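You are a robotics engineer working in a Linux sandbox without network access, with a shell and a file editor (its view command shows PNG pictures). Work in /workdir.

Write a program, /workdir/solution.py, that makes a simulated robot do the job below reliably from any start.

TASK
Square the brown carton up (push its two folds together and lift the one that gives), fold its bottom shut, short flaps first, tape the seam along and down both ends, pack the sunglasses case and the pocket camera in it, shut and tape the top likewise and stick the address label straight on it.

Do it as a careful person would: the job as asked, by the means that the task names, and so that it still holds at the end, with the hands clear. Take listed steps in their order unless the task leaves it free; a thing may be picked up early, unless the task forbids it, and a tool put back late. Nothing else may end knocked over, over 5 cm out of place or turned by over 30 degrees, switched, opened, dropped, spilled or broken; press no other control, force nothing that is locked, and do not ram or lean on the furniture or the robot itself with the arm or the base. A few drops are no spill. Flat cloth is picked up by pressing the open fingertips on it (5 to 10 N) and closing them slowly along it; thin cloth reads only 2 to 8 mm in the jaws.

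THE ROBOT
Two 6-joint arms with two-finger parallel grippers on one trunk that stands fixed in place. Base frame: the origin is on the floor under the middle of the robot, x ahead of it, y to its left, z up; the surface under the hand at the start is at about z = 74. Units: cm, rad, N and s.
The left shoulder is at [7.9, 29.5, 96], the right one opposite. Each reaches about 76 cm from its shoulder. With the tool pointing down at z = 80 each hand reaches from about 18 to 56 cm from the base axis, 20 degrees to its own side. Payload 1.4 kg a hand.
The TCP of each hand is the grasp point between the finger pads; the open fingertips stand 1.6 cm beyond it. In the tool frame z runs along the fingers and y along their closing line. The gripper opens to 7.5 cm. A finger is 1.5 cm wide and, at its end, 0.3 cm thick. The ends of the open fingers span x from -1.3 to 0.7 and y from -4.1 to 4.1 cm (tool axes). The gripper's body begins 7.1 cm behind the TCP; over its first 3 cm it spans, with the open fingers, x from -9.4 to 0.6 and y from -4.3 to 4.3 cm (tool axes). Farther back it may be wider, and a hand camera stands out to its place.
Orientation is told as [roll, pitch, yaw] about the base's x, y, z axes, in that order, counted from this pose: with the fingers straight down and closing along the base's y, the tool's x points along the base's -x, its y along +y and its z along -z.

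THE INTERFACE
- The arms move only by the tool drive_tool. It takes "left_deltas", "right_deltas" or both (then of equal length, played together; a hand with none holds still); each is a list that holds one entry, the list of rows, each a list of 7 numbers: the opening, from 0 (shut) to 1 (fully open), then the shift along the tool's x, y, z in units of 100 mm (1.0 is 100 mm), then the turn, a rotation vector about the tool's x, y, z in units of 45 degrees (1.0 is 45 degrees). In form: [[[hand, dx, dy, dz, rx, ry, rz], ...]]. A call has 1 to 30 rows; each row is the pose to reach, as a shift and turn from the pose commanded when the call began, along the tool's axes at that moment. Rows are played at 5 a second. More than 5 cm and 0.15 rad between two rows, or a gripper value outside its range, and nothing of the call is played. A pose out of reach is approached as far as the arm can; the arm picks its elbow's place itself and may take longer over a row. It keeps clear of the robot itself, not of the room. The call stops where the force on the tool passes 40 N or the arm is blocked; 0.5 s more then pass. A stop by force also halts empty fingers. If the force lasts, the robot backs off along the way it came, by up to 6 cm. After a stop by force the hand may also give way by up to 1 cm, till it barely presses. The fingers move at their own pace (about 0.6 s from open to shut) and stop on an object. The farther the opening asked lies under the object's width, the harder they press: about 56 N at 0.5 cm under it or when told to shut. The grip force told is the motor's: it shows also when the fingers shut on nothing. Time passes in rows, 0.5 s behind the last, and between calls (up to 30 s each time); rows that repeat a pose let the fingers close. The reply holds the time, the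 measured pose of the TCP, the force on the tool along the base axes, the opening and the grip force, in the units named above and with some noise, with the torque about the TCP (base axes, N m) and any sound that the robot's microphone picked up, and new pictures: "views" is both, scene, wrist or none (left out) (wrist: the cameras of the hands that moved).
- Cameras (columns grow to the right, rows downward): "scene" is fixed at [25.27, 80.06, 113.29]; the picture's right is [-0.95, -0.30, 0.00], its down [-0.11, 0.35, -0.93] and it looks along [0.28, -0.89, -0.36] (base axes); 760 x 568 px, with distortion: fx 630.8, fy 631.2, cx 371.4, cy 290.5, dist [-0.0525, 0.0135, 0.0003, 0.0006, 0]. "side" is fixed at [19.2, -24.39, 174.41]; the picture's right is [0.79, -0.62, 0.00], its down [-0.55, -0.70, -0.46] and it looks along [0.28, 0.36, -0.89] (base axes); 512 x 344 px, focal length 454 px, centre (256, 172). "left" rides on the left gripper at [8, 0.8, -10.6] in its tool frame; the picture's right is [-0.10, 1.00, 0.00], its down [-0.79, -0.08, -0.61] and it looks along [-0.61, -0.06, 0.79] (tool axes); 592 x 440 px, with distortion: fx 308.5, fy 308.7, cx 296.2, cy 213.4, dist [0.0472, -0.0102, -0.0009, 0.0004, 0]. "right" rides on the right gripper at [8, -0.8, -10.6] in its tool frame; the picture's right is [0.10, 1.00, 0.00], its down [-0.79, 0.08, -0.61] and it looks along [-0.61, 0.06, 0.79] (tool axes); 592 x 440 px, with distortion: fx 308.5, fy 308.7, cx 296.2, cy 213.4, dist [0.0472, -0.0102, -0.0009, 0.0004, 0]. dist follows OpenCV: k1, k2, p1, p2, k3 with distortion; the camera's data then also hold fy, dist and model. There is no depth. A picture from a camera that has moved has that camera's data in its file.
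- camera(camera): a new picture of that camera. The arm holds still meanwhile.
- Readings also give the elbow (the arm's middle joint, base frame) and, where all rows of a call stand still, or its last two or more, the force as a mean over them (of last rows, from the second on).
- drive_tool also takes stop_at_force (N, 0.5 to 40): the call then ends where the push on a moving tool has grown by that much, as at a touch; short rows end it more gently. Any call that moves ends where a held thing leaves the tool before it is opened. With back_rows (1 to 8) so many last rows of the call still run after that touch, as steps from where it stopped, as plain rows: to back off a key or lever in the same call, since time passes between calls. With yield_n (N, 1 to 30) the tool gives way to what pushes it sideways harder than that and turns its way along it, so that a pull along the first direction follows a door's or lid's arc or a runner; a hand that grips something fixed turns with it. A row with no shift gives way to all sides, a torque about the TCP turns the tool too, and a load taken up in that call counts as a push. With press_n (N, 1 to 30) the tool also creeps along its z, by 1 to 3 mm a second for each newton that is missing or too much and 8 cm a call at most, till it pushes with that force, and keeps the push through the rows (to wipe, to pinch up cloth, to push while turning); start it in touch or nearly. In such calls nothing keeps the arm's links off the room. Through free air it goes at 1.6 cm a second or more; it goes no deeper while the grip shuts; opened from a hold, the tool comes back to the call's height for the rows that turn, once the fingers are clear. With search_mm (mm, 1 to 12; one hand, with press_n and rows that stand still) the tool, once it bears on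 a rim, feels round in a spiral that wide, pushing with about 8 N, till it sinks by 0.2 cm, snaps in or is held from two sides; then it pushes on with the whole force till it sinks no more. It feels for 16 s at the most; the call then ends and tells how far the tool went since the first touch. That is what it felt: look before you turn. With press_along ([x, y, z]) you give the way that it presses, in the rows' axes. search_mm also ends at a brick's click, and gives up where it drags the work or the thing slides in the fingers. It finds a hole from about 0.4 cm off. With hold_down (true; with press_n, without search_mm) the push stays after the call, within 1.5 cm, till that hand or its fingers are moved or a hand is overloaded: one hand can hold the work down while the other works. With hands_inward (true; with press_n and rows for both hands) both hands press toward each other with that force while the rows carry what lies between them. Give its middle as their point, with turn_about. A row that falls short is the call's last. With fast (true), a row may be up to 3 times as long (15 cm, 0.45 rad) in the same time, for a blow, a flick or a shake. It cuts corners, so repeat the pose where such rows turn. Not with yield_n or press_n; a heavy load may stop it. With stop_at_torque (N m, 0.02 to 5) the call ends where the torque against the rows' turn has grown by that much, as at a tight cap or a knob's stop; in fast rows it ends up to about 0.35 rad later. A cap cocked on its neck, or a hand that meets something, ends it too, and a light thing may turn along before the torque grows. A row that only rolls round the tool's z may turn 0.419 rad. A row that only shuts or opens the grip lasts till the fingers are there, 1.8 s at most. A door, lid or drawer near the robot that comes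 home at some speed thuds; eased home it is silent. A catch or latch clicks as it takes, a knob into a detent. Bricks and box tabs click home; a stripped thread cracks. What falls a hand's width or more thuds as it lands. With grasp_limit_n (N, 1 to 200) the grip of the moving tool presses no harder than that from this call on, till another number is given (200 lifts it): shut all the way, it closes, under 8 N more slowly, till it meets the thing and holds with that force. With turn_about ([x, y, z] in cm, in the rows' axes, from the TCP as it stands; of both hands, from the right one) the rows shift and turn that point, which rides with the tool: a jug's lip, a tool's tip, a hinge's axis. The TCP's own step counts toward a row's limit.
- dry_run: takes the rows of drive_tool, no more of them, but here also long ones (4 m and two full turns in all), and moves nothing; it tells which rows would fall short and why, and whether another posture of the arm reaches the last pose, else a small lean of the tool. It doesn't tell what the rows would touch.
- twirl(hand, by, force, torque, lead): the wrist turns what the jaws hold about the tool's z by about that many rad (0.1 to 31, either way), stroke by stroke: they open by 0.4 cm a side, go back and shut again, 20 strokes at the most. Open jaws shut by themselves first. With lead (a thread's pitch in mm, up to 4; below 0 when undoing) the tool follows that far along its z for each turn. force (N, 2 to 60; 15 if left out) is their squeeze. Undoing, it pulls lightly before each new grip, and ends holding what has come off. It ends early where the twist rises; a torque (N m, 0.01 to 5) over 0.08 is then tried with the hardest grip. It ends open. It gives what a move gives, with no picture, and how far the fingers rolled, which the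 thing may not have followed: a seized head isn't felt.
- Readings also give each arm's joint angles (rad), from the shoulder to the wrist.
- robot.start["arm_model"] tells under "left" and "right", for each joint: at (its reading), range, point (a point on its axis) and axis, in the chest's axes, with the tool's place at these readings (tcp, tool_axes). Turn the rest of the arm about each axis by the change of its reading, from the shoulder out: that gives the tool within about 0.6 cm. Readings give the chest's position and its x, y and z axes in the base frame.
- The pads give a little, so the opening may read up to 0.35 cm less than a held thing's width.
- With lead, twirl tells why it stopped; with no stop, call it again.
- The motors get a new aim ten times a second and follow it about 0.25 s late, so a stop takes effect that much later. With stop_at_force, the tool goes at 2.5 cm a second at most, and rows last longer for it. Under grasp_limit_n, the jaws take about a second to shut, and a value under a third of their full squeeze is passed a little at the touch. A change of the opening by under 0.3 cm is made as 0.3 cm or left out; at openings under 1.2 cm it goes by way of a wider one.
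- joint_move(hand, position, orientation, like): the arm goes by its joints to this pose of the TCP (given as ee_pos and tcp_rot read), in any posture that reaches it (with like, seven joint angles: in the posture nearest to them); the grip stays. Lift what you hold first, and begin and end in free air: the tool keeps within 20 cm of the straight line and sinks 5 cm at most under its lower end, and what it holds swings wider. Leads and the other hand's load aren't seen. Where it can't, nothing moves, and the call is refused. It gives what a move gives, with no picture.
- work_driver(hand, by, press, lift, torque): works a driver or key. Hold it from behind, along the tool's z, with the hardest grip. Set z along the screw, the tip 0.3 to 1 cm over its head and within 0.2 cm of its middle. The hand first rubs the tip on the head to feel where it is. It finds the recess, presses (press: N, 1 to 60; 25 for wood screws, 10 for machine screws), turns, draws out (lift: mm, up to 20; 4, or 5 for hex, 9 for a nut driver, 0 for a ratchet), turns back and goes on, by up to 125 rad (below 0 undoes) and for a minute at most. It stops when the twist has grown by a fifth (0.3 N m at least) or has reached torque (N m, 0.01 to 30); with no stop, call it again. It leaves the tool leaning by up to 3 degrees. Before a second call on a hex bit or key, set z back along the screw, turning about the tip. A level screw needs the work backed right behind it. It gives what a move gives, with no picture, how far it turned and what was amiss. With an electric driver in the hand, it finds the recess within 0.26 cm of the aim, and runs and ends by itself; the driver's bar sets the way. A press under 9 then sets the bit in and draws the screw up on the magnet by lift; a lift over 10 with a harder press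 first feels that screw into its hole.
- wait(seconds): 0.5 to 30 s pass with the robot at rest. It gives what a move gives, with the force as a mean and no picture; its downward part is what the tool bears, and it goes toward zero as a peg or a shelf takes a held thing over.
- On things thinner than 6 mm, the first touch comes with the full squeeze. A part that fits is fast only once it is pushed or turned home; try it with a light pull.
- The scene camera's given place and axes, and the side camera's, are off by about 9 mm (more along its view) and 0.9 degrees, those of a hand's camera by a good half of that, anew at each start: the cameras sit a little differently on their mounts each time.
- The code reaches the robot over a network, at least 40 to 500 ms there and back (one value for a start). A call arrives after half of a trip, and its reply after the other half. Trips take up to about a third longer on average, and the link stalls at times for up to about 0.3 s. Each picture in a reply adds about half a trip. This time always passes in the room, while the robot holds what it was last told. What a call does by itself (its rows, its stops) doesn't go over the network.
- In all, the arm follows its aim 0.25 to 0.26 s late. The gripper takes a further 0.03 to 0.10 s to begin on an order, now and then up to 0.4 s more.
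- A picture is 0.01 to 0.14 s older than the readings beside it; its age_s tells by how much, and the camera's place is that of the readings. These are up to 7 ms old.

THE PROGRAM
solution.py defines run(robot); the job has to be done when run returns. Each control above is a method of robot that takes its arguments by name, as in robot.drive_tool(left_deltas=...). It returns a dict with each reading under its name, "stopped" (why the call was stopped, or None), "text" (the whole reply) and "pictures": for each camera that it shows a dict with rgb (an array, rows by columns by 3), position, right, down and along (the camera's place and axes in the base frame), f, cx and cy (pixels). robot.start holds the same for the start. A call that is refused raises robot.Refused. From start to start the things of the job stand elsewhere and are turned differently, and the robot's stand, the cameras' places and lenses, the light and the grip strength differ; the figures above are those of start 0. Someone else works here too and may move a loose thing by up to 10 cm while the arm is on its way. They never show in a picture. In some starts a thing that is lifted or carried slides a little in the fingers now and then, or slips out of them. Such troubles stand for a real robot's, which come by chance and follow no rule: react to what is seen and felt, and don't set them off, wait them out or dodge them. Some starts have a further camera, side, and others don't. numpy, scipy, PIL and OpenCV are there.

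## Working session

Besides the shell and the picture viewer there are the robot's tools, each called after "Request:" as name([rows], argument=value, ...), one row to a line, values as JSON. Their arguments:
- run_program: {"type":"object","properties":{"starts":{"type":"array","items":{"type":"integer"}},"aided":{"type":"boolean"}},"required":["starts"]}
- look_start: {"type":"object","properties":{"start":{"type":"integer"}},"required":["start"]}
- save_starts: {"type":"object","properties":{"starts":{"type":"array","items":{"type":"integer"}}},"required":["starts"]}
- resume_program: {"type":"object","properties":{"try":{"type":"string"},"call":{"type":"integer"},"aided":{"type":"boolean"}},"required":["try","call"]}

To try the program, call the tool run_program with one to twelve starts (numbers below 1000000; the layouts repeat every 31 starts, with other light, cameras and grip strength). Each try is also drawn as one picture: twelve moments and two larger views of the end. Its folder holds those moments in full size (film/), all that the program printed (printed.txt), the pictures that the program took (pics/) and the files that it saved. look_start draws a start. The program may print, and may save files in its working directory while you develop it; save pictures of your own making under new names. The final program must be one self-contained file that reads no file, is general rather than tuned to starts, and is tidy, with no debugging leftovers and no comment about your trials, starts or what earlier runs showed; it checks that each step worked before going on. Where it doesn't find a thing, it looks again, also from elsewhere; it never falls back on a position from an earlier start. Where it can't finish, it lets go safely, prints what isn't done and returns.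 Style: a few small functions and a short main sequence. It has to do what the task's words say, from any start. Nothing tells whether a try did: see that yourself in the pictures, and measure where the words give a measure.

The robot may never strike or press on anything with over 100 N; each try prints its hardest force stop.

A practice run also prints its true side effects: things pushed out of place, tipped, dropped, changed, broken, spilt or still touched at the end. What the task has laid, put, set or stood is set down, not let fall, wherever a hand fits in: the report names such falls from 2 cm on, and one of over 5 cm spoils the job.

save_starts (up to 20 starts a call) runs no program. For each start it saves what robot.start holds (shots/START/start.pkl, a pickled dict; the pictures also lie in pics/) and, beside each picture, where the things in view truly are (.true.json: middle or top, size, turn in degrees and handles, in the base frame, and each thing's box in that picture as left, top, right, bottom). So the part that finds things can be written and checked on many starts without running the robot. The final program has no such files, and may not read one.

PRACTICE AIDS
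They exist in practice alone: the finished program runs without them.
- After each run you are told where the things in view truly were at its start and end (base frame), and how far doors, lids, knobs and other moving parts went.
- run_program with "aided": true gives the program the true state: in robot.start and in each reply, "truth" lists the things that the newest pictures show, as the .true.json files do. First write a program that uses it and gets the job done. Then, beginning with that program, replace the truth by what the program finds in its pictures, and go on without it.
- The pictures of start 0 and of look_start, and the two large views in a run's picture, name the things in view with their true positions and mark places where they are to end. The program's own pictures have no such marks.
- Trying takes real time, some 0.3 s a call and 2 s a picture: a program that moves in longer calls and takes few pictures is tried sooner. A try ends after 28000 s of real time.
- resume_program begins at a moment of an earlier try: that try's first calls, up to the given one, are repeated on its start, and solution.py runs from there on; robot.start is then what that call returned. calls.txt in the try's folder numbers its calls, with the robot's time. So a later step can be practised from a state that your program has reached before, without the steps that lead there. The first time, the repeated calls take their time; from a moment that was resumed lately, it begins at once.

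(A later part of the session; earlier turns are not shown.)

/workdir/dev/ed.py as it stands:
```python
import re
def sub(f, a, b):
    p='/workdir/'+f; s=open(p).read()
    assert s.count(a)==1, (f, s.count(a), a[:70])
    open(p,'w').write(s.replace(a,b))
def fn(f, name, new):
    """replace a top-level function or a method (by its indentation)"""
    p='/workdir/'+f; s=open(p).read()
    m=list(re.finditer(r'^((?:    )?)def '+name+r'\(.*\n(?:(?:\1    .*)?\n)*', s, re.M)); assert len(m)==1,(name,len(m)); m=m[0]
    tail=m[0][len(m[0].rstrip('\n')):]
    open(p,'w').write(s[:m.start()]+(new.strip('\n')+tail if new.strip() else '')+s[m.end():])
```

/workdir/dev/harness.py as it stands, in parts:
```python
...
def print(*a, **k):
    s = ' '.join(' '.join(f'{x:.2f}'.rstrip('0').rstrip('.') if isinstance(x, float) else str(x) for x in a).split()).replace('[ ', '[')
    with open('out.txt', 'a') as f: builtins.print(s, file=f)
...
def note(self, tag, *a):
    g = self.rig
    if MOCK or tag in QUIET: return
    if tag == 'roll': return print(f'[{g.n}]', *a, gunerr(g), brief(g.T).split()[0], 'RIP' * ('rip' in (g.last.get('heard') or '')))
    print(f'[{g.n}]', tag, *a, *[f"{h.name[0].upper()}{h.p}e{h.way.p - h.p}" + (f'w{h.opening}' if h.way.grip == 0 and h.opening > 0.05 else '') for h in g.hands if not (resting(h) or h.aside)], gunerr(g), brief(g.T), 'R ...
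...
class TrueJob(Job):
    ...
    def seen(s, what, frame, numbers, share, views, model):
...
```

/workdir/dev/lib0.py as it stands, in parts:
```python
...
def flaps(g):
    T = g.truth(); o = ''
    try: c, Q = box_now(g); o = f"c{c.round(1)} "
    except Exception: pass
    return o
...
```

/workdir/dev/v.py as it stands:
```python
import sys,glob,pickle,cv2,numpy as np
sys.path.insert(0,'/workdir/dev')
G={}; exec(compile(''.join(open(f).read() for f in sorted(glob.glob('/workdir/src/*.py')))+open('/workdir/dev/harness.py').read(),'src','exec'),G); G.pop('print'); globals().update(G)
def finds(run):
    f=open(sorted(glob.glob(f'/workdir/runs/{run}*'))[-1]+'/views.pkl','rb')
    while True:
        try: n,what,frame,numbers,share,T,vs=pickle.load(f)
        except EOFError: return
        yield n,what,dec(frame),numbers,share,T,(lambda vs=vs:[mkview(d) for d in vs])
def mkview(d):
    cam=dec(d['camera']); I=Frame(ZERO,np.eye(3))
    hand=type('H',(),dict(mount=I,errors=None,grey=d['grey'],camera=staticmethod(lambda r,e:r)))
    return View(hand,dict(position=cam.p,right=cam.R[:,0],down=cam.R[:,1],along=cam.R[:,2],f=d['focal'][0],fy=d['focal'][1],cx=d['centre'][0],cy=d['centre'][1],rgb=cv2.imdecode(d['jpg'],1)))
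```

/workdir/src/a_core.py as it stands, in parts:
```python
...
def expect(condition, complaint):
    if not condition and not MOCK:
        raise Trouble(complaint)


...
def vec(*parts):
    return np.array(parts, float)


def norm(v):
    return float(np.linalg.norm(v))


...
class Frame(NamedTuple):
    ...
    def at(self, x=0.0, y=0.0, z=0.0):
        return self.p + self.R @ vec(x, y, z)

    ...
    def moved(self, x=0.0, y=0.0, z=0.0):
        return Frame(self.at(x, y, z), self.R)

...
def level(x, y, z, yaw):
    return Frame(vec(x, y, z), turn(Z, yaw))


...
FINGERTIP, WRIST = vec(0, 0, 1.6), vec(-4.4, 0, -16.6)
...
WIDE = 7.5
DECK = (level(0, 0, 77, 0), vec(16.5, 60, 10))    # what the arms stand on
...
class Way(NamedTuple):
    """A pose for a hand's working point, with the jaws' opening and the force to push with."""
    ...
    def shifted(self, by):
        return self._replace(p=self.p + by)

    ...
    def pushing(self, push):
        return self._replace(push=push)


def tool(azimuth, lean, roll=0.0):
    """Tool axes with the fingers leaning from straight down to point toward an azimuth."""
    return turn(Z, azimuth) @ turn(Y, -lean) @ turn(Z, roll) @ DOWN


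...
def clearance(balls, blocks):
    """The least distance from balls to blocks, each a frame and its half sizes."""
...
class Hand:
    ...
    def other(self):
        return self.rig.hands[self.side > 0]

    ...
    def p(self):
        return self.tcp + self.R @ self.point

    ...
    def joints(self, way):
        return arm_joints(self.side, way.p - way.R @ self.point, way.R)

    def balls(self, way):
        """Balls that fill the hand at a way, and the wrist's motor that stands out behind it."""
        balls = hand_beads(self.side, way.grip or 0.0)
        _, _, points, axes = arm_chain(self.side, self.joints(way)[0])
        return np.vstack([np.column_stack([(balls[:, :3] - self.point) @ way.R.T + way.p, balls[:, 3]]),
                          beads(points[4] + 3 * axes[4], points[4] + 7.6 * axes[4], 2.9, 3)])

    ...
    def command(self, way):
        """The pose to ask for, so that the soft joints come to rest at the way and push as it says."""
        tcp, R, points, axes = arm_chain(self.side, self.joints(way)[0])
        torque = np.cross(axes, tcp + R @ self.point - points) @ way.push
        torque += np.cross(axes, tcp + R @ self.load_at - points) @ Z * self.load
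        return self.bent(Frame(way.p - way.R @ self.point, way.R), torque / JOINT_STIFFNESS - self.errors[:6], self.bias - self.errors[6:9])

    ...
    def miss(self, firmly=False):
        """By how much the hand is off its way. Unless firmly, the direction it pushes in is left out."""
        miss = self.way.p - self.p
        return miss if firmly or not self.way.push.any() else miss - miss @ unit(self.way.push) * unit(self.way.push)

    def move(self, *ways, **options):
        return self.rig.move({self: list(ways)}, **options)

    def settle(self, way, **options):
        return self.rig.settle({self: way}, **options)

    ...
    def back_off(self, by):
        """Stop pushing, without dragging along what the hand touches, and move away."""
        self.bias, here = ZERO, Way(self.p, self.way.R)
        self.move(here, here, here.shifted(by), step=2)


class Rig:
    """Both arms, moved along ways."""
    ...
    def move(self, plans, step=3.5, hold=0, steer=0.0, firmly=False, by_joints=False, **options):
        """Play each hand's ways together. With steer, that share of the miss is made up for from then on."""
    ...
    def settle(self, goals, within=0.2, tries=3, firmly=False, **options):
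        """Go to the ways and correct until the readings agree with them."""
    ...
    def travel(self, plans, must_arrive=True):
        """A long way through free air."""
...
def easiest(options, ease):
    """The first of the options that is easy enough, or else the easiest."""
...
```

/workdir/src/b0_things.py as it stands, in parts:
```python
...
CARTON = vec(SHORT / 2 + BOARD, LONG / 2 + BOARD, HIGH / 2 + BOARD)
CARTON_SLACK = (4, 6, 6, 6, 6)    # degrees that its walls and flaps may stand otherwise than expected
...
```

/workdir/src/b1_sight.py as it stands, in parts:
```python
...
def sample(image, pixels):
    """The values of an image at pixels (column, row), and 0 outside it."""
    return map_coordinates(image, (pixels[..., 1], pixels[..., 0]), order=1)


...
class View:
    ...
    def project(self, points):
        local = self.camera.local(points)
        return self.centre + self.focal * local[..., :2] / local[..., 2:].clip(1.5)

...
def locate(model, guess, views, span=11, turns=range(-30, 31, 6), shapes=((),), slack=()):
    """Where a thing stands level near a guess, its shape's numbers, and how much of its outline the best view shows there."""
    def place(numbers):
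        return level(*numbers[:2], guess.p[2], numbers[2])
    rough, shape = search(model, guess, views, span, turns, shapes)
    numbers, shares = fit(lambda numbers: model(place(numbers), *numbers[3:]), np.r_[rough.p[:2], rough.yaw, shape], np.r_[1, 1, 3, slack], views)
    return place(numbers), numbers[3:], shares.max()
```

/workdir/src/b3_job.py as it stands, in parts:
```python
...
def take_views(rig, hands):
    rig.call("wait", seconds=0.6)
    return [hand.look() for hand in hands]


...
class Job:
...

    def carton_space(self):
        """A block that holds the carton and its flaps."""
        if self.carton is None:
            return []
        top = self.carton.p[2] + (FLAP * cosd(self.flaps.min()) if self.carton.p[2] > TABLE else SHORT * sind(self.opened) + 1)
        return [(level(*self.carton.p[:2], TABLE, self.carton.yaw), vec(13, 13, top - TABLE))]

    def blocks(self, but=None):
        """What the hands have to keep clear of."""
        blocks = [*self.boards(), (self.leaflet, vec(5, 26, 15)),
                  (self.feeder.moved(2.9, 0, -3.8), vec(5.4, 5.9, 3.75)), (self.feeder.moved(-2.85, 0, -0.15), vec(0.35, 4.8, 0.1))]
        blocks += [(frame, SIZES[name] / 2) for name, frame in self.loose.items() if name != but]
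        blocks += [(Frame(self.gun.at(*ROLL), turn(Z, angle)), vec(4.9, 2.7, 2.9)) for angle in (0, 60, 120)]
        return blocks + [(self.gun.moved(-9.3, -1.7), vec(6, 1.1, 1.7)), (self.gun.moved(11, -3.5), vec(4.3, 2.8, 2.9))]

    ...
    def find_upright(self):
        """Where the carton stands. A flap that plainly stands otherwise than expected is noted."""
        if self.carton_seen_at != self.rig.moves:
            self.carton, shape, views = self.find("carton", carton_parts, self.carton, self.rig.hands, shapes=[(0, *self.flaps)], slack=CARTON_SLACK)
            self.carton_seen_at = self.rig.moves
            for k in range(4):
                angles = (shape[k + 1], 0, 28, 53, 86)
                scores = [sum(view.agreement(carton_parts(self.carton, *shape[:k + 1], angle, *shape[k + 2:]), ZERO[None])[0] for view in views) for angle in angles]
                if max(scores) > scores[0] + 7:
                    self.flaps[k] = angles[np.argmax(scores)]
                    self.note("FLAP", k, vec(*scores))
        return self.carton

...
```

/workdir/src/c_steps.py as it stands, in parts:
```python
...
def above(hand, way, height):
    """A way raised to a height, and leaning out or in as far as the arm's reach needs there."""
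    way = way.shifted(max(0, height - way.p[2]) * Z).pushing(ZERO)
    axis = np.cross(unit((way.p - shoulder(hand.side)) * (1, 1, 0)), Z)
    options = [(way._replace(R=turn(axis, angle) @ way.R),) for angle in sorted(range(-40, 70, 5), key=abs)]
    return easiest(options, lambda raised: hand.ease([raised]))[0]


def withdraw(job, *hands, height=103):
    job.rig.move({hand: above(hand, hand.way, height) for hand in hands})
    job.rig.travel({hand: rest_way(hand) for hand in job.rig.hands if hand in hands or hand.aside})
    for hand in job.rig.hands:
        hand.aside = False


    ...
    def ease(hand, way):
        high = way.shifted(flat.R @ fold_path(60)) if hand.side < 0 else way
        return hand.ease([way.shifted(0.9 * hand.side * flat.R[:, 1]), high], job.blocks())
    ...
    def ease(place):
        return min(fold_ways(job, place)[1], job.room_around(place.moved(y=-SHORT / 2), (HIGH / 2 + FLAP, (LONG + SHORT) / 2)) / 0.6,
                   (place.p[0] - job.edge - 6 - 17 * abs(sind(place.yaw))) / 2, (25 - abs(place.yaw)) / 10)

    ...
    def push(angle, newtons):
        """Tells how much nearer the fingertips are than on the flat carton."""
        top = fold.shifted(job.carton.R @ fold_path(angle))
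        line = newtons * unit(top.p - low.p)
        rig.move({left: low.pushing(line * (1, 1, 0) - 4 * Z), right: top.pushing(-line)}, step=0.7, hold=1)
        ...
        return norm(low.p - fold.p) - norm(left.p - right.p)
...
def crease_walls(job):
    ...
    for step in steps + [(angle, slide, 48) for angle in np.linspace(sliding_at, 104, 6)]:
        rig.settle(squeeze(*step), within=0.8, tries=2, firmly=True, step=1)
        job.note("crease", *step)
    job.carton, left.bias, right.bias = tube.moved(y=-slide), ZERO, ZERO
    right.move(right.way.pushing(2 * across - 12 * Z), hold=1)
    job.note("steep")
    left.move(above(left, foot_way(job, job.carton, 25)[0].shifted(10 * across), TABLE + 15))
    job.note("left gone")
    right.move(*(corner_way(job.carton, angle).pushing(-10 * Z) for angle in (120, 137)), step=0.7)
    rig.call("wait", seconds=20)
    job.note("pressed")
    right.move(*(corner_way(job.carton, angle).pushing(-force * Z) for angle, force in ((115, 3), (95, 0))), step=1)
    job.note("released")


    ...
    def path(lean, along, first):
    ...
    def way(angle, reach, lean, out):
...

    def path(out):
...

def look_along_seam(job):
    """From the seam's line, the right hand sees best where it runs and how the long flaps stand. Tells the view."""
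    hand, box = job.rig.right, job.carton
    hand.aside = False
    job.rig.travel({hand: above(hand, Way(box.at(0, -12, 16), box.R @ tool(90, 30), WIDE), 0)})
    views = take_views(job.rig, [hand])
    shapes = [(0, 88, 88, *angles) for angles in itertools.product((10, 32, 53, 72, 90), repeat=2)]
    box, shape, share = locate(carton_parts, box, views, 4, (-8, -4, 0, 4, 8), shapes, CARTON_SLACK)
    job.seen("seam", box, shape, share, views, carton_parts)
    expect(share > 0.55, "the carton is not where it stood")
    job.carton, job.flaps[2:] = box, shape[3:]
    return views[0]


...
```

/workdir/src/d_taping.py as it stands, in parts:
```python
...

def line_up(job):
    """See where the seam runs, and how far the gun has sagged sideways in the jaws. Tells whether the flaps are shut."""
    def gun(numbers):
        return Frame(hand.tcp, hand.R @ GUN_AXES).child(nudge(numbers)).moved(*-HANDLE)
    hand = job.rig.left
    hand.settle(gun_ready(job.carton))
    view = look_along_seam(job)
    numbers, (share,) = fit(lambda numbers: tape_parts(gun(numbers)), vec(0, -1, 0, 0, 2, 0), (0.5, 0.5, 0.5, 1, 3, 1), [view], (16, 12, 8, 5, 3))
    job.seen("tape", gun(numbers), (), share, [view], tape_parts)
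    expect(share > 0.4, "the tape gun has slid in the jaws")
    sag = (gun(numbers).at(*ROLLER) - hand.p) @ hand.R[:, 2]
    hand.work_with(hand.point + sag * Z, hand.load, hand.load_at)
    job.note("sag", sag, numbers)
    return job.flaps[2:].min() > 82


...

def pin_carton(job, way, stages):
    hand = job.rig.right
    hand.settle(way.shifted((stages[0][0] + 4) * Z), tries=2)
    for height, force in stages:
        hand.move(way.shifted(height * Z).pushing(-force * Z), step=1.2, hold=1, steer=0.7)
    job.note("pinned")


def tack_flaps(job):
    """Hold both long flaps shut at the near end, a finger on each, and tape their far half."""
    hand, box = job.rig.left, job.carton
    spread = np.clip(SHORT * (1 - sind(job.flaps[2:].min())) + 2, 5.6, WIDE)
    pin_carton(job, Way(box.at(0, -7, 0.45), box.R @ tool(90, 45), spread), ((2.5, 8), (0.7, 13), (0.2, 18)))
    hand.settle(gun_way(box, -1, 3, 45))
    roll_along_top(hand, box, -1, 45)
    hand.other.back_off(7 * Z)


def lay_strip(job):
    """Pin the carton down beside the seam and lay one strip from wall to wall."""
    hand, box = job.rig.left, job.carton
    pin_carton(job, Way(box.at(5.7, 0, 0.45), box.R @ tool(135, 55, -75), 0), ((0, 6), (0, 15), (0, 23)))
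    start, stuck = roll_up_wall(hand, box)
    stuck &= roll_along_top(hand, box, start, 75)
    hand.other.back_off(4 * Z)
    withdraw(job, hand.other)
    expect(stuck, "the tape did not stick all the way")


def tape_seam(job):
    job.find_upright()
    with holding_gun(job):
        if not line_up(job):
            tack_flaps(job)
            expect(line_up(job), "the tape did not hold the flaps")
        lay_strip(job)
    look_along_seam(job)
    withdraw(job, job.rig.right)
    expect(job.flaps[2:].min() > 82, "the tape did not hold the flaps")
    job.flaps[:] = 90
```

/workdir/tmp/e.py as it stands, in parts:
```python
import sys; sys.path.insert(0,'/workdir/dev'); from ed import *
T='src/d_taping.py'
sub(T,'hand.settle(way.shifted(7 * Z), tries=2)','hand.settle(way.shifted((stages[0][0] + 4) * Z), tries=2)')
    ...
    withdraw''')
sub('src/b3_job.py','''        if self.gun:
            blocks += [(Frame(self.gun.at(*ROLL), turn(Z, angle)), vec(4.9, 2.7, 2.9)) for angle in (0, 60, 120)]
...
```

```bash
cd /workdir && cat dev/tr; dev/tr 073_start56 729 740 | cut -c1-200; dev/tr 073_start53 364 374 | cut -c1-200;  dev/tr 073_start53 657 662 | cut -c1-200
```

```text
#!/usr/bin/env python3
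# tr run n0 n1 : per-call readings and carton truth
import sys,glob,pickle,numpy as np
np.set_printoptions(precision=1,suppress=True)
run=sorted(glob.glob('/workdir/runs/'+sys.argv[1]+'*'))[-1]; f=open(run+'/replies.pkl','rb'); T={}
while True:
    try: n,r=pickle.load(f)
    except EOFError: break
    T.update({t['name']:t for t in r.get('truth') or []})
    if int(sys.argv[2])<=n<=int(sys.argv[3]) and 'left_ee_pos' in r:
        c=T.get('brown carton',{}); o=[''.join(w[0] for w in k.split()[2:])+f"={t['now']:.0f}" for k,t in sorted(T.items()) if 'now' in t and abs(t['now'])>.5 and k.split()[2:] not in (['back','wall'],['right','wall'])]
        print(n,f"t{r['clock']:.0f}",*[f"{h[0].upper()}{np.array(r[h+'_ee_pos'])}F{np.array(r[h+'_contact_force']).round().astype(int)}w{r[h+'_gripper_width']:.1f}" for h in ('left','right')],c.get('centre'),c.get('yaw'),c.get('tilt'),*o,*[(T[k]['centre'],T[k]['yaw'],T[k].get('tilt')) for k in sys.argv[4:]],r.get('heard') or '',(r.get('stopped') or '')[:70])
729 t1160 L[52.5 17.5 98.3]F[ 1  1 -5]w2.2 R[42.1 -5.  85.4]F[-1 -4 23]w0.0 [43.7, -4.0, 79.2] -130.0 90 bbf=90 btf=90 fbf=90 ftf=89 lbf=90 ltf=90 lw=89 rbf=90 rtf=90 snap 
730 t1162 L[ 54.4  19.9 111.7]F[-1  0 -6]w2.2 R[42.1 -4.9 85.4]F[-2 -4 22]w0.0 [43.7, -4.0, 79.2] -130.0 90 bbf=90 btf=90 fbf=90 ftf=89 lbf=90 ltf=90 lw=89 rbf=90 rtf=90  
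731 t1165 L[ 54.4  19.9 111.7]F[ 0  0 -5]w2.2 R[42.3 -5.3 87.8]F[ 0  1 -4]w0.0 [43.8, -4.8, 80.8] -129.0 94 bbf=90 btf=90 fbf=90 ftf=89 lbf=90 ltf=90 lw=89 rbf=90 rtf=90  
732 t1166 L[ 54.4  19.9 111.7]F[ 0  0 -6]w2.2 R[ 42.5  -5.1 104. ]F[-4  0  0]w0.0 [45.5, -8.0, 79.2] -128.0 90 bbf=90 btf=90 fbf=90 ftf=89 lbf=90 ltf=90 lw=89 rbf=90 rtf=90  
733 t1169 L[ 54.4  19.9 111.7]F[ 1 -2 -5]w2.2 R[ 23.4 -15.5 108.3]F[1 0 2]w7.5 [45.5, -8.0, 79.2] -128.0 90 bbf=90 btf=90 fbf=90 ftf=89 lbf=90 ltf=90 lw=89 rbf=90 rtf=90  
734 t1170 L[ 54.4  19.9 111.7]F[ 0  0 -5]w2.2 R[ 23.4 -15.5 108.3]F[1 0 1]w7.5 [45.5, -8.0, 79.2] -128.0 90 bbf=90 btf=90 fbf=90 ftf=89 lbf=90 ltf=90 lw=89 rbf=90 rtf=90  
735 t1171 L[ 54.8  19.9 110.9]F[ 0  0 -3]w2.2 R[ 23.4 -15.5 108.3]F[1 0 0]w7.5 [45.5, -8.0, 79.2] -128.0 90 bbf=90 btf=90 fbf=90 ftf=89 lbf=90 ltf=90 lw=89 rbf=90 rtf=90  
736 t1172 L[ 49.6  25.9 108.5]F[ 2  1 -4]w2.2 R[ 23.4 -15.5 108.3]F[1 1 0]w7.5 [45.5, -8.0, 79.2] -128.0 90 bbf=90 btf=90 fbf=90 ftf=89 lbf=90 ltf=90 lw=89 rbf=90 rtf=90  
737 t1176 L[32.1 40.  87.6]F[ 2  1 -3]w2.2 R[ 23.4 -15.5 108.3]F[0 0 1]w7.5 [45.5, -8.0, 79.2] -128.0 90 bbf=90 btf=90 fbf=90 ftf=89 lbf=90 ltf=90 lw=89 rbf=90 rtf=90  
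738 t1178 L[32.3 40.2 78.6]F[-1  0 -3]w2.2 R[ 23.4 -15.5 108.3]F[2 0 1]w7.5 [45.5, -8.0, 79.2] -128.0 90 bbf=90 btf=90 fbf=90 ftf=89 lbf=90 ltf=90 lw=89 rbf=90 rtf=90  
739 t1179 L[32.  40.2 78.3]F[ 0 -1 -4]w2.2 R[ 23.4 -15.5 108.3]F[0 0 0]w7.5 [45.5, -8.0, 79.2] -128.0 90 bbf=90 btf=90 fbf=90 ftf=89 lbf=90 ltf=90 lw=89 rbf=90 rtf=90  
740 t1180 L[31.8 40.  77.5]F[0 0 0]w2.2 R[ 23.4 -15.5 108.3]F[0 0 0]w7.5 [45.5, -8.0, 79.2] -128.0 90 bbf=90 btf=90 fbf=90 ftf=89 lbf=90 ltf=90 lw=89 rbf=90 rtf=90  
364 t609 L[ 54.5  17.1 104.8]F[ 1  1 -4]w2.2 R[43.4 -4.4 92.3]F[ 0 -2 23]w0.0 [33.6, 6.7, 86.1] -133.0 90 bbf=90 btf=-2 fbf=90 ftf=3 lbf=90 ltf=1 lw=89 rbf=90 snap 
365 t612 L[ 56.8  19.4 117.6]F[-1 -1 -5]w2.2 R[43.4 -4.4 92.3]F[-1 -2 22]w0.0 [33.6, 6.7, 86.1] -133.0 90 bbf=90 btf=-2 fbf=90 ftf=3 lbf=90 ltf=1 lw=89 rbf=90  
366 t614 L[ 56.8  19.4 117.6]F[ 0  1 -5]w2.2 R[43.4 -4.5 95.5]F[-2  1 -2]w0.0 [33.4, 6.0, 88.1] -133.0 87 bbf=90 btf=-1 fbf=90 ftf=1 lbf=90 ltf=1 lw=89 rbf=90  
367 t615 L[ 56.8  19.4 117.6]F[ 1  0 -4]w2.2 R[ 43.6  -4.6 103.8]F[-3  0 -2]w0.0 [33.5, 6.0, 96.3] -133.0 86 bbf=90 btf=-1 fbf=90 ftf=1 lbf=90 ltf=1 lw=89 rbf=90  
368 t618 L[ 56.8  19.4 117.6]F[ 0 -1 -4]w2.2 R[ 22.5 -16.3 108. ]F[0 0 0]w7.5 [32.4, 7.6, 86.1] -123.0 90 bbf=90 btf=-1 fbf=90 ftf=1 lbf=90 ltf=1 lw=89 rbf=90  
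369 t619 L[ 56.8  19.4 117.6]F[-1 -1 -5]w2.2 R[ 22.4 -16.4 107.8]F[1 0 1]w7.5 [32.4, 7.6, 86.1] -123.0 90 bbf=90 btf=-1 fbf=90 ftf=1 lbf=90 ltf=1 lw=89 rbf=90  
370 t620 L[ 56.8  19.4 116.9]F[ 1  0 -2]w2.2 R[ 22.4 -16.4 107.8]F[1 0 1]w7.5 [32.4, 7.6, 86.1] -123.0 90 bbf=90 btf=-1 fbf=90 ftf=1 lbf=90 ltf=1 lw=89 rbf=90  
371 t621 L[ 52.1  25.8 114.6]F[ 3  0 -3]w2.2 R[ 22.4 -16.4 107.8]F[1 0 1]w7.5 [32.4, 7.6, 86.1] -123.0 90 bbf=90 btf=-1 fbf=90 ftf=1 lbf=90 ltf=1 lw=89 rbf=90  
372 t626 L[27.2 52.3 87.6]F[ 2  2 -4]w2.2 R[ 22.4 -16.4 107.8]F[1 0 0]w7.5 [32.4, 7.6, 86.1] -123.0 90 bbf=90 btf=-1 fbf=90 ftf=1 lbf=90 ltf=1 lw=89 rbf=90  
373 t627 L[27.2 52.4 78.3]F[ 0  0 -3]w2.2 R[ 22.4 -16.4 107.8]F[0 0 0]w7.5 [32.4, 7.6, 86.1] -123.0 90 bbf=90 btf=-1 fbf=90 ftf=1 lbf=90 ltf=1 lw=89 rbf=90  
374 t628 L[27.  52.  77.9]F[-1  1 -5]w2.2 R[ 22.4 -16.4 107.8]F[0 0 1]w7.5 [32.4, 7.6, 86.1] -123.0 90 bbf=90 btf=-1 fbf=90 ftf=1 lbf=90 ltf=1 lw=89 rbf=90  
657 t1105 L[ 53.8  19.8 108.1]F[-1 -1 -4]w2.2 R[32.3 -7.2 92.4]F[0 1 1]w5.6 [43.3, -4.0, 79.2] -128.0 90 bbf=90 btf=53 fbf=90 ftf=53 lbf=90 ltf=88 lw=89 rbf=90 rtf=90  
658 t1106 L[ 53.8  19.8 108.1]F[ 0  0 -4]w2.2 R[32.2 -7.  92.2]F[0 0 1]w5.6 [43.3, -4.0, 79.2] -128.0 90 bbf=90 btf=53 fbf=90 ftf=53 lbf=90 ltf=88 lw=89 rbf=90 rtf=90  
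659 t1108 L[ 53.8  19.8 108.1]F[ 0  0 -4]w2.2 R[29.4 -9.2 85. ]F[1 1 0]w5.6 [43.3, -4.0, 79.2] -128.0 90 bbf=90 btf=53 fbf=90 ftf=53 lbf=90 ltf=88 lw=89 rbf=90 rtf=90  
660 t1110 L[ 53.8  19.8 108.1]F[ 0  0 -5]w2.2 R[28.9 -9.7 81.3]F[0 1 1]w5.6 [43.3, -3.8, 79.2] -129.0 90 bbf=90 btf=53 fbf=90 ftf=53 lbf=90 ltf=88 lw=89 rbf=90 rtf=90  
661 t1111 L[ 53.8  19.8 108.1]F[-1  0 -4]w2.2 R[ 28.2 -10.2  79.8]F[0 0 1]w5.6 [43.8, -3.3, 79.2] -129.0 90 bbf=90 btf=55 fbf=90 ftf=57 lbf=90 ltf=88 lw=89 rbf=90 rtf=90  
662 t1113 L[ 43.8   7.2 107.1]F[ 1 -1 -2]w2.2 R[ 28.2 -10.2  79.8]F[ 0 -1  1]w5.6 [43.8, -3.3, 79.2] -129.0 90 bbf=90 btf=55 fbf=90 ftf=63 lbf=90 ltf=88 lw=89 rbf=90 rtf=90  
```

```bash
cd /workdir && dev/o 100 073 'heard|pinned' | sed 's/L\[[^R]*//' | tr '\n' ' ' | sed 's/# /\n# /g; s/ g\[[^[]*\[/ [/g' | cut -c1-1100; cat dev/strip.py | head -40
```

```text
# 073_start31 [329] pinned R[34.2 -1.4 90.8]e[1.2 1.2 0.9] [345] heard snap [392] pinned R[35.5 -0.5 90.5]e[0.4 0.9 1.2] [410] heard snap [494] pinned R[38.1 0.9 90.5]e[0.3 0.9 1.2] [513] heard snap 
# 073_start39 [308] pinned R[40.3 5.6 90.8]e[1. 1. 1.] [40.7 [325] heard snap [374] pinned R[41.5 6.6 90.7]e[0.7 0.7 1.1] [ [392] heard snap [403] pinned R[51.7 8.1 90.8]e[0.7 0.9 0.8] [432] heard snap [436] heard thud [481] pinned R[31.2 4.3 90.5]e[0.3 0.8 1.2] [502] heard snap [560] pinned R[33.5 6. 90.9]e[0.4 0.7 0.9] [ [579] heard snap [591] pinned R[43.8 6.2 90. ]e[0.9 0.5 1.6] [620] heard snap [624] heard thud 
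# 073_start53 [306] pinned R[33.2 -5.2 91.1]e[0.6 0.8 0.6] [324] heard snap [334] pinned R[43.3 -3.2 91. ]e[-0. 0.4 0.5] [364] heard snap [661] pinned R[28.6 -9.5 78.6]e[4.2 3.5 6.7] [738] pinned R[29.5 -8.6 78.8]e[3.9 3.6 6.5] [810] pinned R[33.4 -5. 83.8]e[0.6 0.4 1.4] [ [831] heard snap [843] pinned R[44.1 -1.1 84.2]e[0.2 0.8 0.9] [873] heard snap [921] pinned R[46. -5.5 84.2]e[-0. 0.7 0.9] [ [927] heard snap, rip [948] heard snap 
# 073_start56 [308] pinned R[32.8 -5.3 91. ]e[0.6 0.6 0.7] [ [326] heard snap [338] pinned R[43.1 -3.1 91. ]e[0.2 0.4 0.5] [368] heard snap [372] heard thud [665] pinned R[29.2 -8.7 78.9]e[3.9 3.4 6.4] [682] heard rip, snap, rip [686] heard snap [699] pinned R[41.6 -4.4 84.2]e[0.2 0.8 0.8] [705] heard snap, rip [729] heard snap [777] pinned R[43.2 -8.6 84.2]e[-0. 0.7 0.8] [4 [784] heard snap, rip [809] heard snap 
from v import *
def unroll(v,box,k=7):
    s,x=np.meshgrid(np.arange(-18,18,1/k),np.arange(-6,6,1/k)); e=LONG/2+BOARD
    P=np.stack([x,s.clip(-e,e),0.45-(abs(s)-e).clip(0)],-1); px=v.project(box.p+P@box.R.T).astype(np.float32)
    im=cv2.remap(v.rgb,px[...,0],px[...,1],cv2.INTER_LINEAR); c=box.local(v.camera.p)
    im[(abs(s)>e)&(np.sign(s)*c[1]<e+3)]=0
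    return np.uint8(255*(im/255.)**0.7)[...,::-1]
if __name__=='__main__':
    ims=[]
    for run in sys.argv[1:]:
        for n,what,frame,numbers,share,T,views in finds(run):
            if what=='carton' and min(numbers[1:])>75:
                print(run,n); ims+=[unroll(v,frame) for v in views()[:2]]
    ims+=[ims[0]*0]*(-len(ims)%4)
    cv2.imwrite('../tmp/m.png',np.vstack([np.hstack(ims[i:i+4]) for i in range(0,len(ims),4)]))
```

```bash
cd /workdir/dev && cat > h1.py <<'E'
from v import *
for run in sys.argv[1:]:
  for n,what,frame,numbers,share,T,views in finds(run):
    if what!='seam': continue
    v=views()[0]
    up=frame.p[2]>88; a=[T['brown carton '+k+(' bottom' if up else ' top')+' flap']['now'] for k in ('back','front')]
    box,shape,q=locate(carton_parts,frame,[v],4,(-8,-4,0,4,8),[(0,90,90,90,90)],(4,1,1,1,1))
    ys=np.arange(-8,9.1,2)
    def blue(x): return sample(cv2.blur(v.shade[...,1],(5,5)),v.project(np.array([box.at(x,y,0.45) for y in ys])))
    c=np.median([blue(-4.8)[4:],blue(4.8)[4:]])
    print(run[-2:],n,np.round(a),'q%.0f'%(q*100),'card %.2f'%c,np.round(100*(c-np.maximum(blue(-.7),blue(.7)))).astype(int))
E
python3 h1.py 073_start31 073_start39 073_start53 073_start56
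```

```text
31 281 [53. 53.] q73 card -0.32 [  1   0  -3 -29 -14 -22  -1  -2  -1]
31 324 [53. 53.] q70 card -0.32 [  2   1   0 -30 -26 -26  -2   0  -2]
31 351 [90. 90.] q82 card -0.32 [-2  0  0  0 60 64 63 61 60]
31 387 [90. 90.] q92 card -0.31 [-1 -1 -1  0 60 61 61 60 59]
31 417 [90. 90.] q85 card -0.32 [-2 -1 57 59 60 61 60 61 58]
31 453 [90. 90.] q87 card -0.31 [ 0  0 55 57 61 59 61 60 61]
31 489 [90. 90.] q83 card -0.32 [-1 -1 57 61 61 62 63 61 62]
31 521 [90. 90.] q76 card -0.32 [-1 -1 59 61 63 62 62 60 60]
39 261 [53. 53.] q59 card -0.31 [  3   1  -1 -17 -19 -16  -1  -1  -1]
39 303 [53. 53.] q70 card -0.31 [  2   0  -3 -28 -26   0  -1  -1  -2]
39 332 [90. 90.] q76 card -0.31 [ 0  1  3 60 63 64 63 63 62]
39 369 [90. 90.] q74 card -0.31 [ 1  1  7 58 60 63 63 62 61]
39 399 [90. 90.] q75 card -0.31 [ 1  1 33 62 64 63 64 61 60]
39 452 [90. 90.] q25 card -0.04 [81 84 81 -5 -5 -5 -4 -3 -1]
39 476 [90. 90.] q89 card -0.30 [ 5  6 13 17 22 29 35 42 47]
39 510 [90. 90.] q88 card -0.31 [18 24 30 37 42 49 53 48 45]
39 555 [90. 90.] q90 card -0.31 [ 4  6 13 20 24 31 37 45 50]
39 586 [90. 90.] q87 card -0.31 [21 28 36 41 47 52 57 57 49]
39 638 [90. 90.] q13 card 0.01 [ 1 -6  0  0  0  0  0  0  0]
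53 260 [53. 53.] q56 card -0.32 [  0  -2   7 -22 -10  -1  -1  -2 -25]
53 302 [53. 53.] q48 card -0.31 [ -2   4 -21   1   0   0  -1 -21  -2]
53 330 [90. 90.] q78 card -0.30 [ 1  1  1 60 61 62 61 60 60]
53 382 [90. 90.] q74 card -0.30 [55 56 57 58 59 59 59 59 58]
53 635 [53. 53.] q66 card -0.32 [  0   0  -3 -36 -39  -6  -2  -1  -4]
53 656 [53. 53.] q68 card -0.31 [  1   0  -1 -29 -38 -24  -1  -1  -2]
53 692 [53. 53.] q73 card -0.31 [  1   0  -1 -32 -34 -30  -1   0  -1]
53 733 [53. 53.] q58 card -0.32 [  0   0  -1 -32 -35 -39  -2  -1  -1]
53 768 [53. 53.] q70 card -0.31 [  1   0  -3 -33 -39  -5  -1  -1  -3]
53 805 [53. 53.] q72 card -0.31 [  0   0  -3 -30 -41 -11  -1  -1  -2]
53 838 [90. 90.] q68 card -0.30 [ 1  1 61 62 62 61 60 58 59]
53 891 [90. 90.] q51 card -0.31 [-31  27  36  43  49  52  56  56  56]
53 917 [90. 90.] q73 card -0.30 [54 56 58 61 62 62 61 62 61]
53 968 [90. 90.] q71 card -0.31 [46 52 55 56 58 59 59 58 57]
56 261 [53. 53.] q54 card -0.32 [  3   3 -41  13   8  -1  -1  -3 -32]
56 303 [53. 53.] q69 card -0.32 [  2   0  -2 -43   0  18  -2  -2  -2]
56 333 [90. 90.] q85 card -0.31 [-1  0  1 63 62 64 62 59 58]
56 386 [90. 90.] q85 card -0.31 [58 58 59 59 61 59 58 58 58]
56 638 [53. 53.] q64 card -0.32 [  0   0 -37 -37  -9  -2  -3  -3 -33]
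56 660 [53. 53.] q74 card -0.32 [  1   0 -41 -34 -33  -1  -2  -1 -31]
56 694 [90. 89.] q77 card -0.32 [ 0  0 58 59 62 60 59 60 59]
56 747 [90. 89.] q57 card -0.32 [-32  16  27  38  47  51  53  59  59]
56 772 [90. 89.] q74 card -0.32 [52 55 59 62 61 63 64 61 60]
56 829 [90. 89.] q68 card -0.32 [-35  27  39  47  53  54  57  58  57]
```

```bash
cd /workdir/dev && cat > h1.py <<'E'
from v import *
o={53:[],90:[]}
for run in sys.argv[1:]:
  for n,what,frame,numbers,share,T,views in finds(run):
    if what!='seam' or share<0.4: continue
    v=views()[0]
    up=frame.p[2]>88; a=[T['brown carton '+k+(' bottom' if up else ' top')+' flap']['now'] for k in ('back','front')]
    px=v.project(np.array([[frame.at(x,y,0.45) for y in np.arange(-2,8.1,.5)] for x in np.arange(-2.5,2.6,.25)]))
    L=sample(v.light,px); card=np.percentile(L,80)
    o[round(a[0])].append(f"{run[-2:]}:{n}={100*np.mean(L<card-0.8):.0f}/{100*np.mean(L<card-1.3):.0f}")
for k in o: print(k,*o[k])
E
python3 h1.py 073_start31 073_start39 073_start53 073_start56; cd ..; dev/sv 0.6 073_start39:476 073_start53:302 073_start56:638 073_start56:694 073_start53:635 073_start56:829
```

```text
53 31:281=34/30 31:324=32/30 39:261=32/28 39:303=31/27 53:260=33/29 53:302=34/29 53:635=33/29 53:656=36/30 53:692=41/31 53:733=34/31 53:768=39/31 53:805=36/30 56:261=35/30 56:303=35/31 56:638=37/32 56:660=37/32
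90 31:351=0/0 31:387=0/0 31:417=0/0 31:453=0/0 31:489=0/0 31:521=0/0 39:332=0/0 39:369=0/0 39:399=0/0 39:476=0/0 39:510=0/0 39:555=0/0 39:586=0/0 53:330=0/0 53:382=0/0 53:838=0/0 53:891=0/0 53:917=0/0 53:968=0/0 56:333=0/0 56:386=0/0 56:694=0/0 56:747=0/0 56:772=0/0 56:829=0/0
```

View /workdir/tmp/m.png

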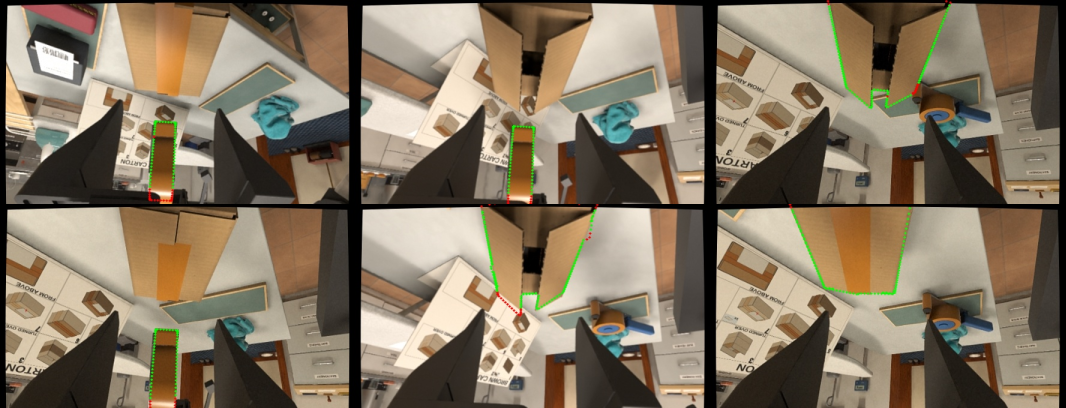

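```bash
cd /workdir/dev && cat > h2.py <<'E'
from v import *
import itertools
pic = dict(position=[0, 0, 0], right=X, down=Y, along=Z)
fake = type('F', (), dict(start=dict(pictures=dict(left=pic, right=pic), **{n + k: v for n in ('left', 'right') for k, v in (('_ee_pos', [30, 0, 100]), ('_tcp_rot', [0, 0, 0]), ('_gripper_width', 7.5))})))
h=Rig(fake).right
boxes=[level(x,y,z,yaw) for x,y in ((38.5,0),(40,5),(46,11)) for z in (91.1,84.5) for yaw in (-36,-49)]
R_=[]
for o in itertools.product((105,120,135,150,165),(25,35,45,55,65),(-75,-45,-30,-15,0,15,30)):
    r=[]
    for b in boxes:
        w=Way(b.at(5.7,0,0.45),b.R@tool(*o),0)
        c=h.command(w.pushing(-19*Z)); cw=Way(c.p+c.R@FINGERTIP,c.R,0)
        r.append((h.joints(w)[1],h.joints(cw)[1],clearance(h.balls(w),[(b.moved(0,-3,13),vec(2.9,22,12.3))]),clearance(h.balls(cw),[DECK]),clearance(h.balls(w)[:13],[(b.moved(z=-5),CARTON)])))
    r=np.array(r); R_.append((min(r[:,:2].min()/5,r[:,2:].min()),o,r.min(0)))
for s,o,r in sorted(R_,key=lambda a:-a[0])[:14]: print('%.1f'%s,o,r)
print([a for a in R_ if a[1]==(135,55,-75)])
E
python3 h2.py
```

```text
2.6 (120, 65, -30) [28.5 33.1  2.6  8.7  2.6]
2.6 (120, 55, -45) [14.9 18.2  2.6  8.8  3.3]
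2.6 (120, 65, -15) [31.4 36.3  2.6  9.6  3.3]
2.5 (135, 65, 0) [13.5 16.5  2.5 16.2  4.5]
2.4 (120, 65, -45) [26.5 30.8  2.6  8.2  2.4]
2.4 (120, 55, -30) [16.5 20.   2.4  9.5  3.4]
1.8 (135, 65, -15) [ 9.2 11.7  2.6 15.5  4.5]
1.8 (120, 55, -15) [19.1 23.   1.8 10.5  3.9]
1.4 (135, 65, 15) [18.1 21.7  1.4 15.3  4.3]
1.1 (135, 65, -30) [ 5.5  7.4  2.6 14.4  4.6]
1.0 (120, 65, 0) [32.6 37.5  1.  10.7  3.6]
1.0 (105, 65, -30) [36.2 31.9  1.   4.2  2. ]
0.9 (135, 55, 0) [ 4.4  6.2  1.1 16.3  5.1]
0.8 (120, 45, -30) [ 4.2  6.   1.7 10.7  4.2]
[(np.float64(-1.5267134729832095), (135, 55, -75), array([-7.6, -7.4,  2.7, 12.6,  4.6]))]
```

```bash
cd /workdir && python3 - <<'E'
import sys; sys.path.insert(0,'/workdir/dev')
from ed import *
f='src/c_steps.py'
fn(f,'look_along_seam','''def seam_gapes(view, box):
    """Whether the carton's dark inside shows between the long flaps."""
    light = sample(view.light, view.project(np.array([box.at(x, y) for x in np.arange(-3.5, 3.6, 0.25) for y in np.arange(-2, 6.1, 0.5)])))
    return np.mean(light < np.percentile(light, 70) - 1) > 0.07


def look_along_seam(job):
    """From the seam's line, the right hand sees best where it runs and how the long flaps stand. Tells the view."""
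    hand, box = job.rig.right, job.carton
    hand.aside = False
    job.rig.travel({hand: above(hand, Way(box.at(0, -12, 16), box.R @ tool(90, 30), WIDE), 0)})
    view, = take_views(job.rig, [hand])
    angles, slack = ((5, 52), CARTON_SLACK) if seam_gapes(view, box) else ((90,), (4, 1, 1, 1, 1))
    shapes = [(0, 88, 88, *pair) for pair in itertools.product(angles, repeat=2)]
    box, shape, share = locate(carton_parts, box, [view], 4, (-8, -4, 0, 4, 8), shapes, slack)
    job.seen("seam", box, shape, share, [view], carton_parts)
    expect(share > 0.45, "the carton is not where it stood")
    job.carton, job.flaps[2:] = box, shape[3:]
    return view
''')
sub(f,"for angle in (120, 137)), step=0.7)","for angle in (120, 135)), step=0.7)")
f='src/d_taping.py'
fn(f,'pin_carton','''def pin_carton(job, way, stages):
    """Bring the right fingertips down on the carton, by stages of a height and a push."""
    hand = job.rig.right
    hand.settle(way.shifted((stages[0][0] + 3) * Z), tries=2)
    for height, force in stages:
        hand.move(way.shifted(height * Z).pushing(-force * Z), step=1.2, hold=1, steer=0.7)
        job.note("pin")
        expect(norm(hand.miss(firmly=True)) < 3, "the fingertips slid off the flaps")
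''')
sub(f,"Way(box.at(0, -7, 0.45), box.R @ tool(90, 45), spread), ((2.5, 8), (0.7, 13), (0.2, 18)))","Way(box.at(0, -6.5, 0.45), box.R @ tool(90, 45), spread), ((3, 1), (2, 4), (1, 8), (0.3, 13), (0, 17)))")
sub(f,'''    pin_carton(job, Way(box.at(5.7, 0, 0.45), box.R @ tool(135, 55, -75), 0), ((0, 6), (0, 15), (0, 23)))
''','''    ways = [(Way(box.at(5.5, 0, 0.45), box.R @ tool(*posture), 0),) for posture in ((120, 55, -15), (120, 47, -25), (135, 65, 0))]
    pin, = easiest(ways, lambda way: hand.other.ease([way.shifted(-Z)], job.blocks()))
    pin_carton(job, pin, ((0, 5), (0, 13), (0, 20)))
''')
sub(f,"hand.other.back_off(4 * Z)","hand.other.back_off(2 * Z - 3 * pin.R[:, 2])")
sub(f,'''    look_along_seam(job)
    withdraw(job, job.rig.right)
    expect(job.flaps[2:].min() > 82, "the tape did not hold the flaps")
    job.flaps[:] = 90
''','''    job.flaps[:] = 90
    job.find_upright()
    look_along_seam(job)
    withdraw(job, job.rig.right)
    expect(job.is_shut(), "the tape did not hold the flaps")
''')
sub(f,''' Tells whether the flaps are shut."""''','''"""''')
sub(f,'''    return job.flaps[2:].min() > 82
''','')
sub(f,'''        if not line_up(job):
            tack_flaps(job)
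            expect(line_up(job), "the tape did not hold the flaps")
''','''        line_up(job)
        if not job.is_shut():
            tack_flaps(job)
            line_up(job)
            expect(job.is_shut(), "the tape did not hold the flaps")
''')
f='src/b3_job.py'
sub(f,'''            for k in range(4):
                angles = (shape[k + 1], 0, 28, 53, 86)
''','''            for k, others in enumerate([] if self.is_shut() else [(0, 28, 86)] * 2 + [(0, 52)] * 2):
                angles = (shape[k + 1], *others)
''')
sub(f,'''    def carton_space(self):''','''    def is_shut(self):
        return self.flaps[2:].min() > 80

    def carton_space(self):''')
E
grep -n "seam\|line_up" dev/mock | cut -c1-250
```

```text
(no output)
```

```bash
cd /workdir && dev/r 073_start56 386 640 175 '==|down|released|gripped|slid|over|spot|held' | sed 's/ [a-z]*f=[-0-9]*//g' | cut -c1-150; dev/r 073_start56 830 866 200 | sed 's/ [a-z]*f=[-0-9]*//g'
```

```text
[388] == tape_seam C[34.7,8.1,86.1]y-133t90 lw=88
[394] held 0.42 L[46.5 10.8 85.9]e[0.1 -0.4 0.2] R[32. -5.1 85.7]e[0.4 0.4 0.3] C[34.6,7.9,86.3]y-132t90 lw=88
[395] held 0.45 L[46.5 10.9 85.9]e[0.4 -0.2 0.2] R[32. -5.2 85.7]e[0.1 0.2 0.3] C[34.6,7.9,86.3]y-132t90 lw=88
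[405] == turn_back C[33.0,2.3,86.1]y-88t90 lw=88
[408] held -0.06 L[34.9 12.1 85.3]e[-0.1 0. -0.2] R[35.6 -8.5 85.7]e[-0.1 -0.1 -0.6] C[33.7,2.1,86.1]y-88t90 lw=88
[409] held -0.06 L[34.9 12.1 85.3]e[-0.1 -0.1 -0.2] R[35.7 -8.5 85.7]e[-0.3 -0.1 -0.6] C[33.7,2.1,86.1]y-87t90 lw=88
[421] == lay_on_side C[44.5,3.3,88.5]y-90t180 lw=88
[435] == stand_up C[43.9,0.2,79.2]y-90t90 lw=88
[435] spot [0. 0. 0.] 35 1.44 1.6 1.44 C[43.9,0.2,79.2]y-90t90 lw=88
[448] == drag_to C[42.3,4.6,79.2]y-55t90 lw=88
[457] gripped [52.7, -28.2, 77.1] R[51.7 -28.8 76.7]e[-0.1 -0. 0. ]w5.17 C[42.3,4.6,79.2]y-55t90 lw=88
[463] over R[35.5 2. 97.2]e[-0. 0.1 -0.1]w5.17 C[42.3,4.6,79.2]y-55t90 lw=88
[464] down [35.9, 2.3, 88.9] R[35.4 2. 88.8]e[0. -0. -0.7]w5.17 C[42.3,4.6,79.2]y-55t90 lw=88
[465] down [36.1, 2.5, 83.4] R[35.5 2.2 83.3]e[0.1 -0. -0.4]w5.17 C[42.3,4.6,79.2]y-55t90 lw=88
[466] down [35.9, 2.3, 81.0] R[35.4 2. 80.9]e[0.1 0. -0.2]w5.17 C[42.3,4.6,79.2]y-55t90 lw=88
[467] down [36.1, 2.4, 77.1] R[35.5 2.1 77. ]e[-0. -0.1 -0.4]w5.17 C[42.3,4.6,79.2]y-55t90 lw=88
[468] released [36.2, 2.5, 76.6] R[35.5 2.2 76.9]e[-0.1 -0.2 -0.3] C[42.3,4.6,79.2]y-55t90 lw=88
[470] slid [32.5, -0.1, 76.6] R[34.5 1.4 80.1]e[0.1 -0. 0.2] C[42.5,4.8,79.2]y-53t90 lw=88
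[485] gripped [60.8, -28.0, 76.9] R[59.9 -28.7 76.3]e[-0.1 -0.1 -0. ]w5.78 C[42.5,4.8,79.2]y-53t90 lw=88
[491] over R[35.8 2. 97.4]e[-0.1 0. -0.3]w5.78 C[42.5,4.8,79.2]y-53t90 lw=88
[492] down [36.1, 2.4, 88.8] R[35.6 2. 88.5]e[0.1 -0. -0.4]w5.78 C[42.5,4.8,79.2]y-53t90 lw=88
[493] down [36.3, 2.6, 83.4] R[35.8 2.2 83.2]e[0.1 -0.1 -0.3]w5.78 C[42.5,4.8,79.2]y-53t90 lw=88
[494] down [38.2, 3.9, 80.5] R[37.8 3.6 80.3]e[0.2 0.1 -0.1]w5.78 C[42.6,5.0,79.2]y-52t90 lw=88
[495] down [38.5, 4.2, 77.1] R[38.1 3.9 76.9]e[-0.2 -0.1 -0.9]w5.78 C[42.8,5.1,79.2]y-51t90 lw=88
[496] released [38.9, 4.5, 76.4] R[38.2 4.2 77. ]e[-0.2 -0.5 -1.1] C[42.7,5.3,79.2]y-48t90 lw=88
[500] == pack_both C[42.7,5.3,79.2]y-48t90 lw=88
[516] == drag_to C[43.8,1.1,79.2]y-89t90 lw=88
[572] == fold_short_flaps C[44.1,0.5,79.2]y-92t90 lw=88
[585] == drag_to C[44.7,-4.2,79.2]y-130t90 lw=88
[638] == fold_long_flaps R[31.1 -8.4 100.9]e[-0.4 -0. -0.3] C[44.2,-3.5,79.2]y-129t90 lw=89
[831] == tape_seam L[24.8 17.8 105.8]e[-0. 0. 0.] C[47.9,-12.1,79.7]y-128t90 lw=89
[834] seen tape gun [35.5 34.9] -56 q97 err[-0.7 0.6]0
[838] seen tape gun [35.4 35. ] -56 q91 err[-0.7 0.7]-0
[840] gun gripped L[31. 38.5 75.7]e[-0.2 0.2 -0. ] C[47.9,-12.1,79.7]y-128t90 lw=89
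[847] gun released L[35.7 30.9 82.2]e[0.1 0.1 0.5] C[47.9,-12.1,79.7]y-128t90 lw=89
[852] seen tape gun [41.3 31.8] -9 q93 err[-0.8 0.3]-0
[853] == return_gun C[47.9,-12.1,79.7]y-128t90 lw=89
[856] seen label [39.8 -29.1] -178 q79 err[-0.2 -0.3]1
[860] seen carton [41.5 -8.4] -37 [5. 93. 90. 102. 82.] q75 err[0.1 -0.2]0
[860] plan left 90 90 15 0 1.4 35 10 2 -127 C[47.9,-12.1,79.7]y-128t90 lw=89
[864] STOP stopped in row 2 (left hand): the arm was blocked (forearm on something outside); the commanded pose is now the measured one []
stick_label: stopped in row 2 (left hand): the arm was blocked (forearm on something outside); the commanded pose is now the measured one
[864] TROUBLE L[44. -24.6 91.5]e[0. 0. 0.] C[48.0,-12.2,79.9]y-129t91 lw=89
```

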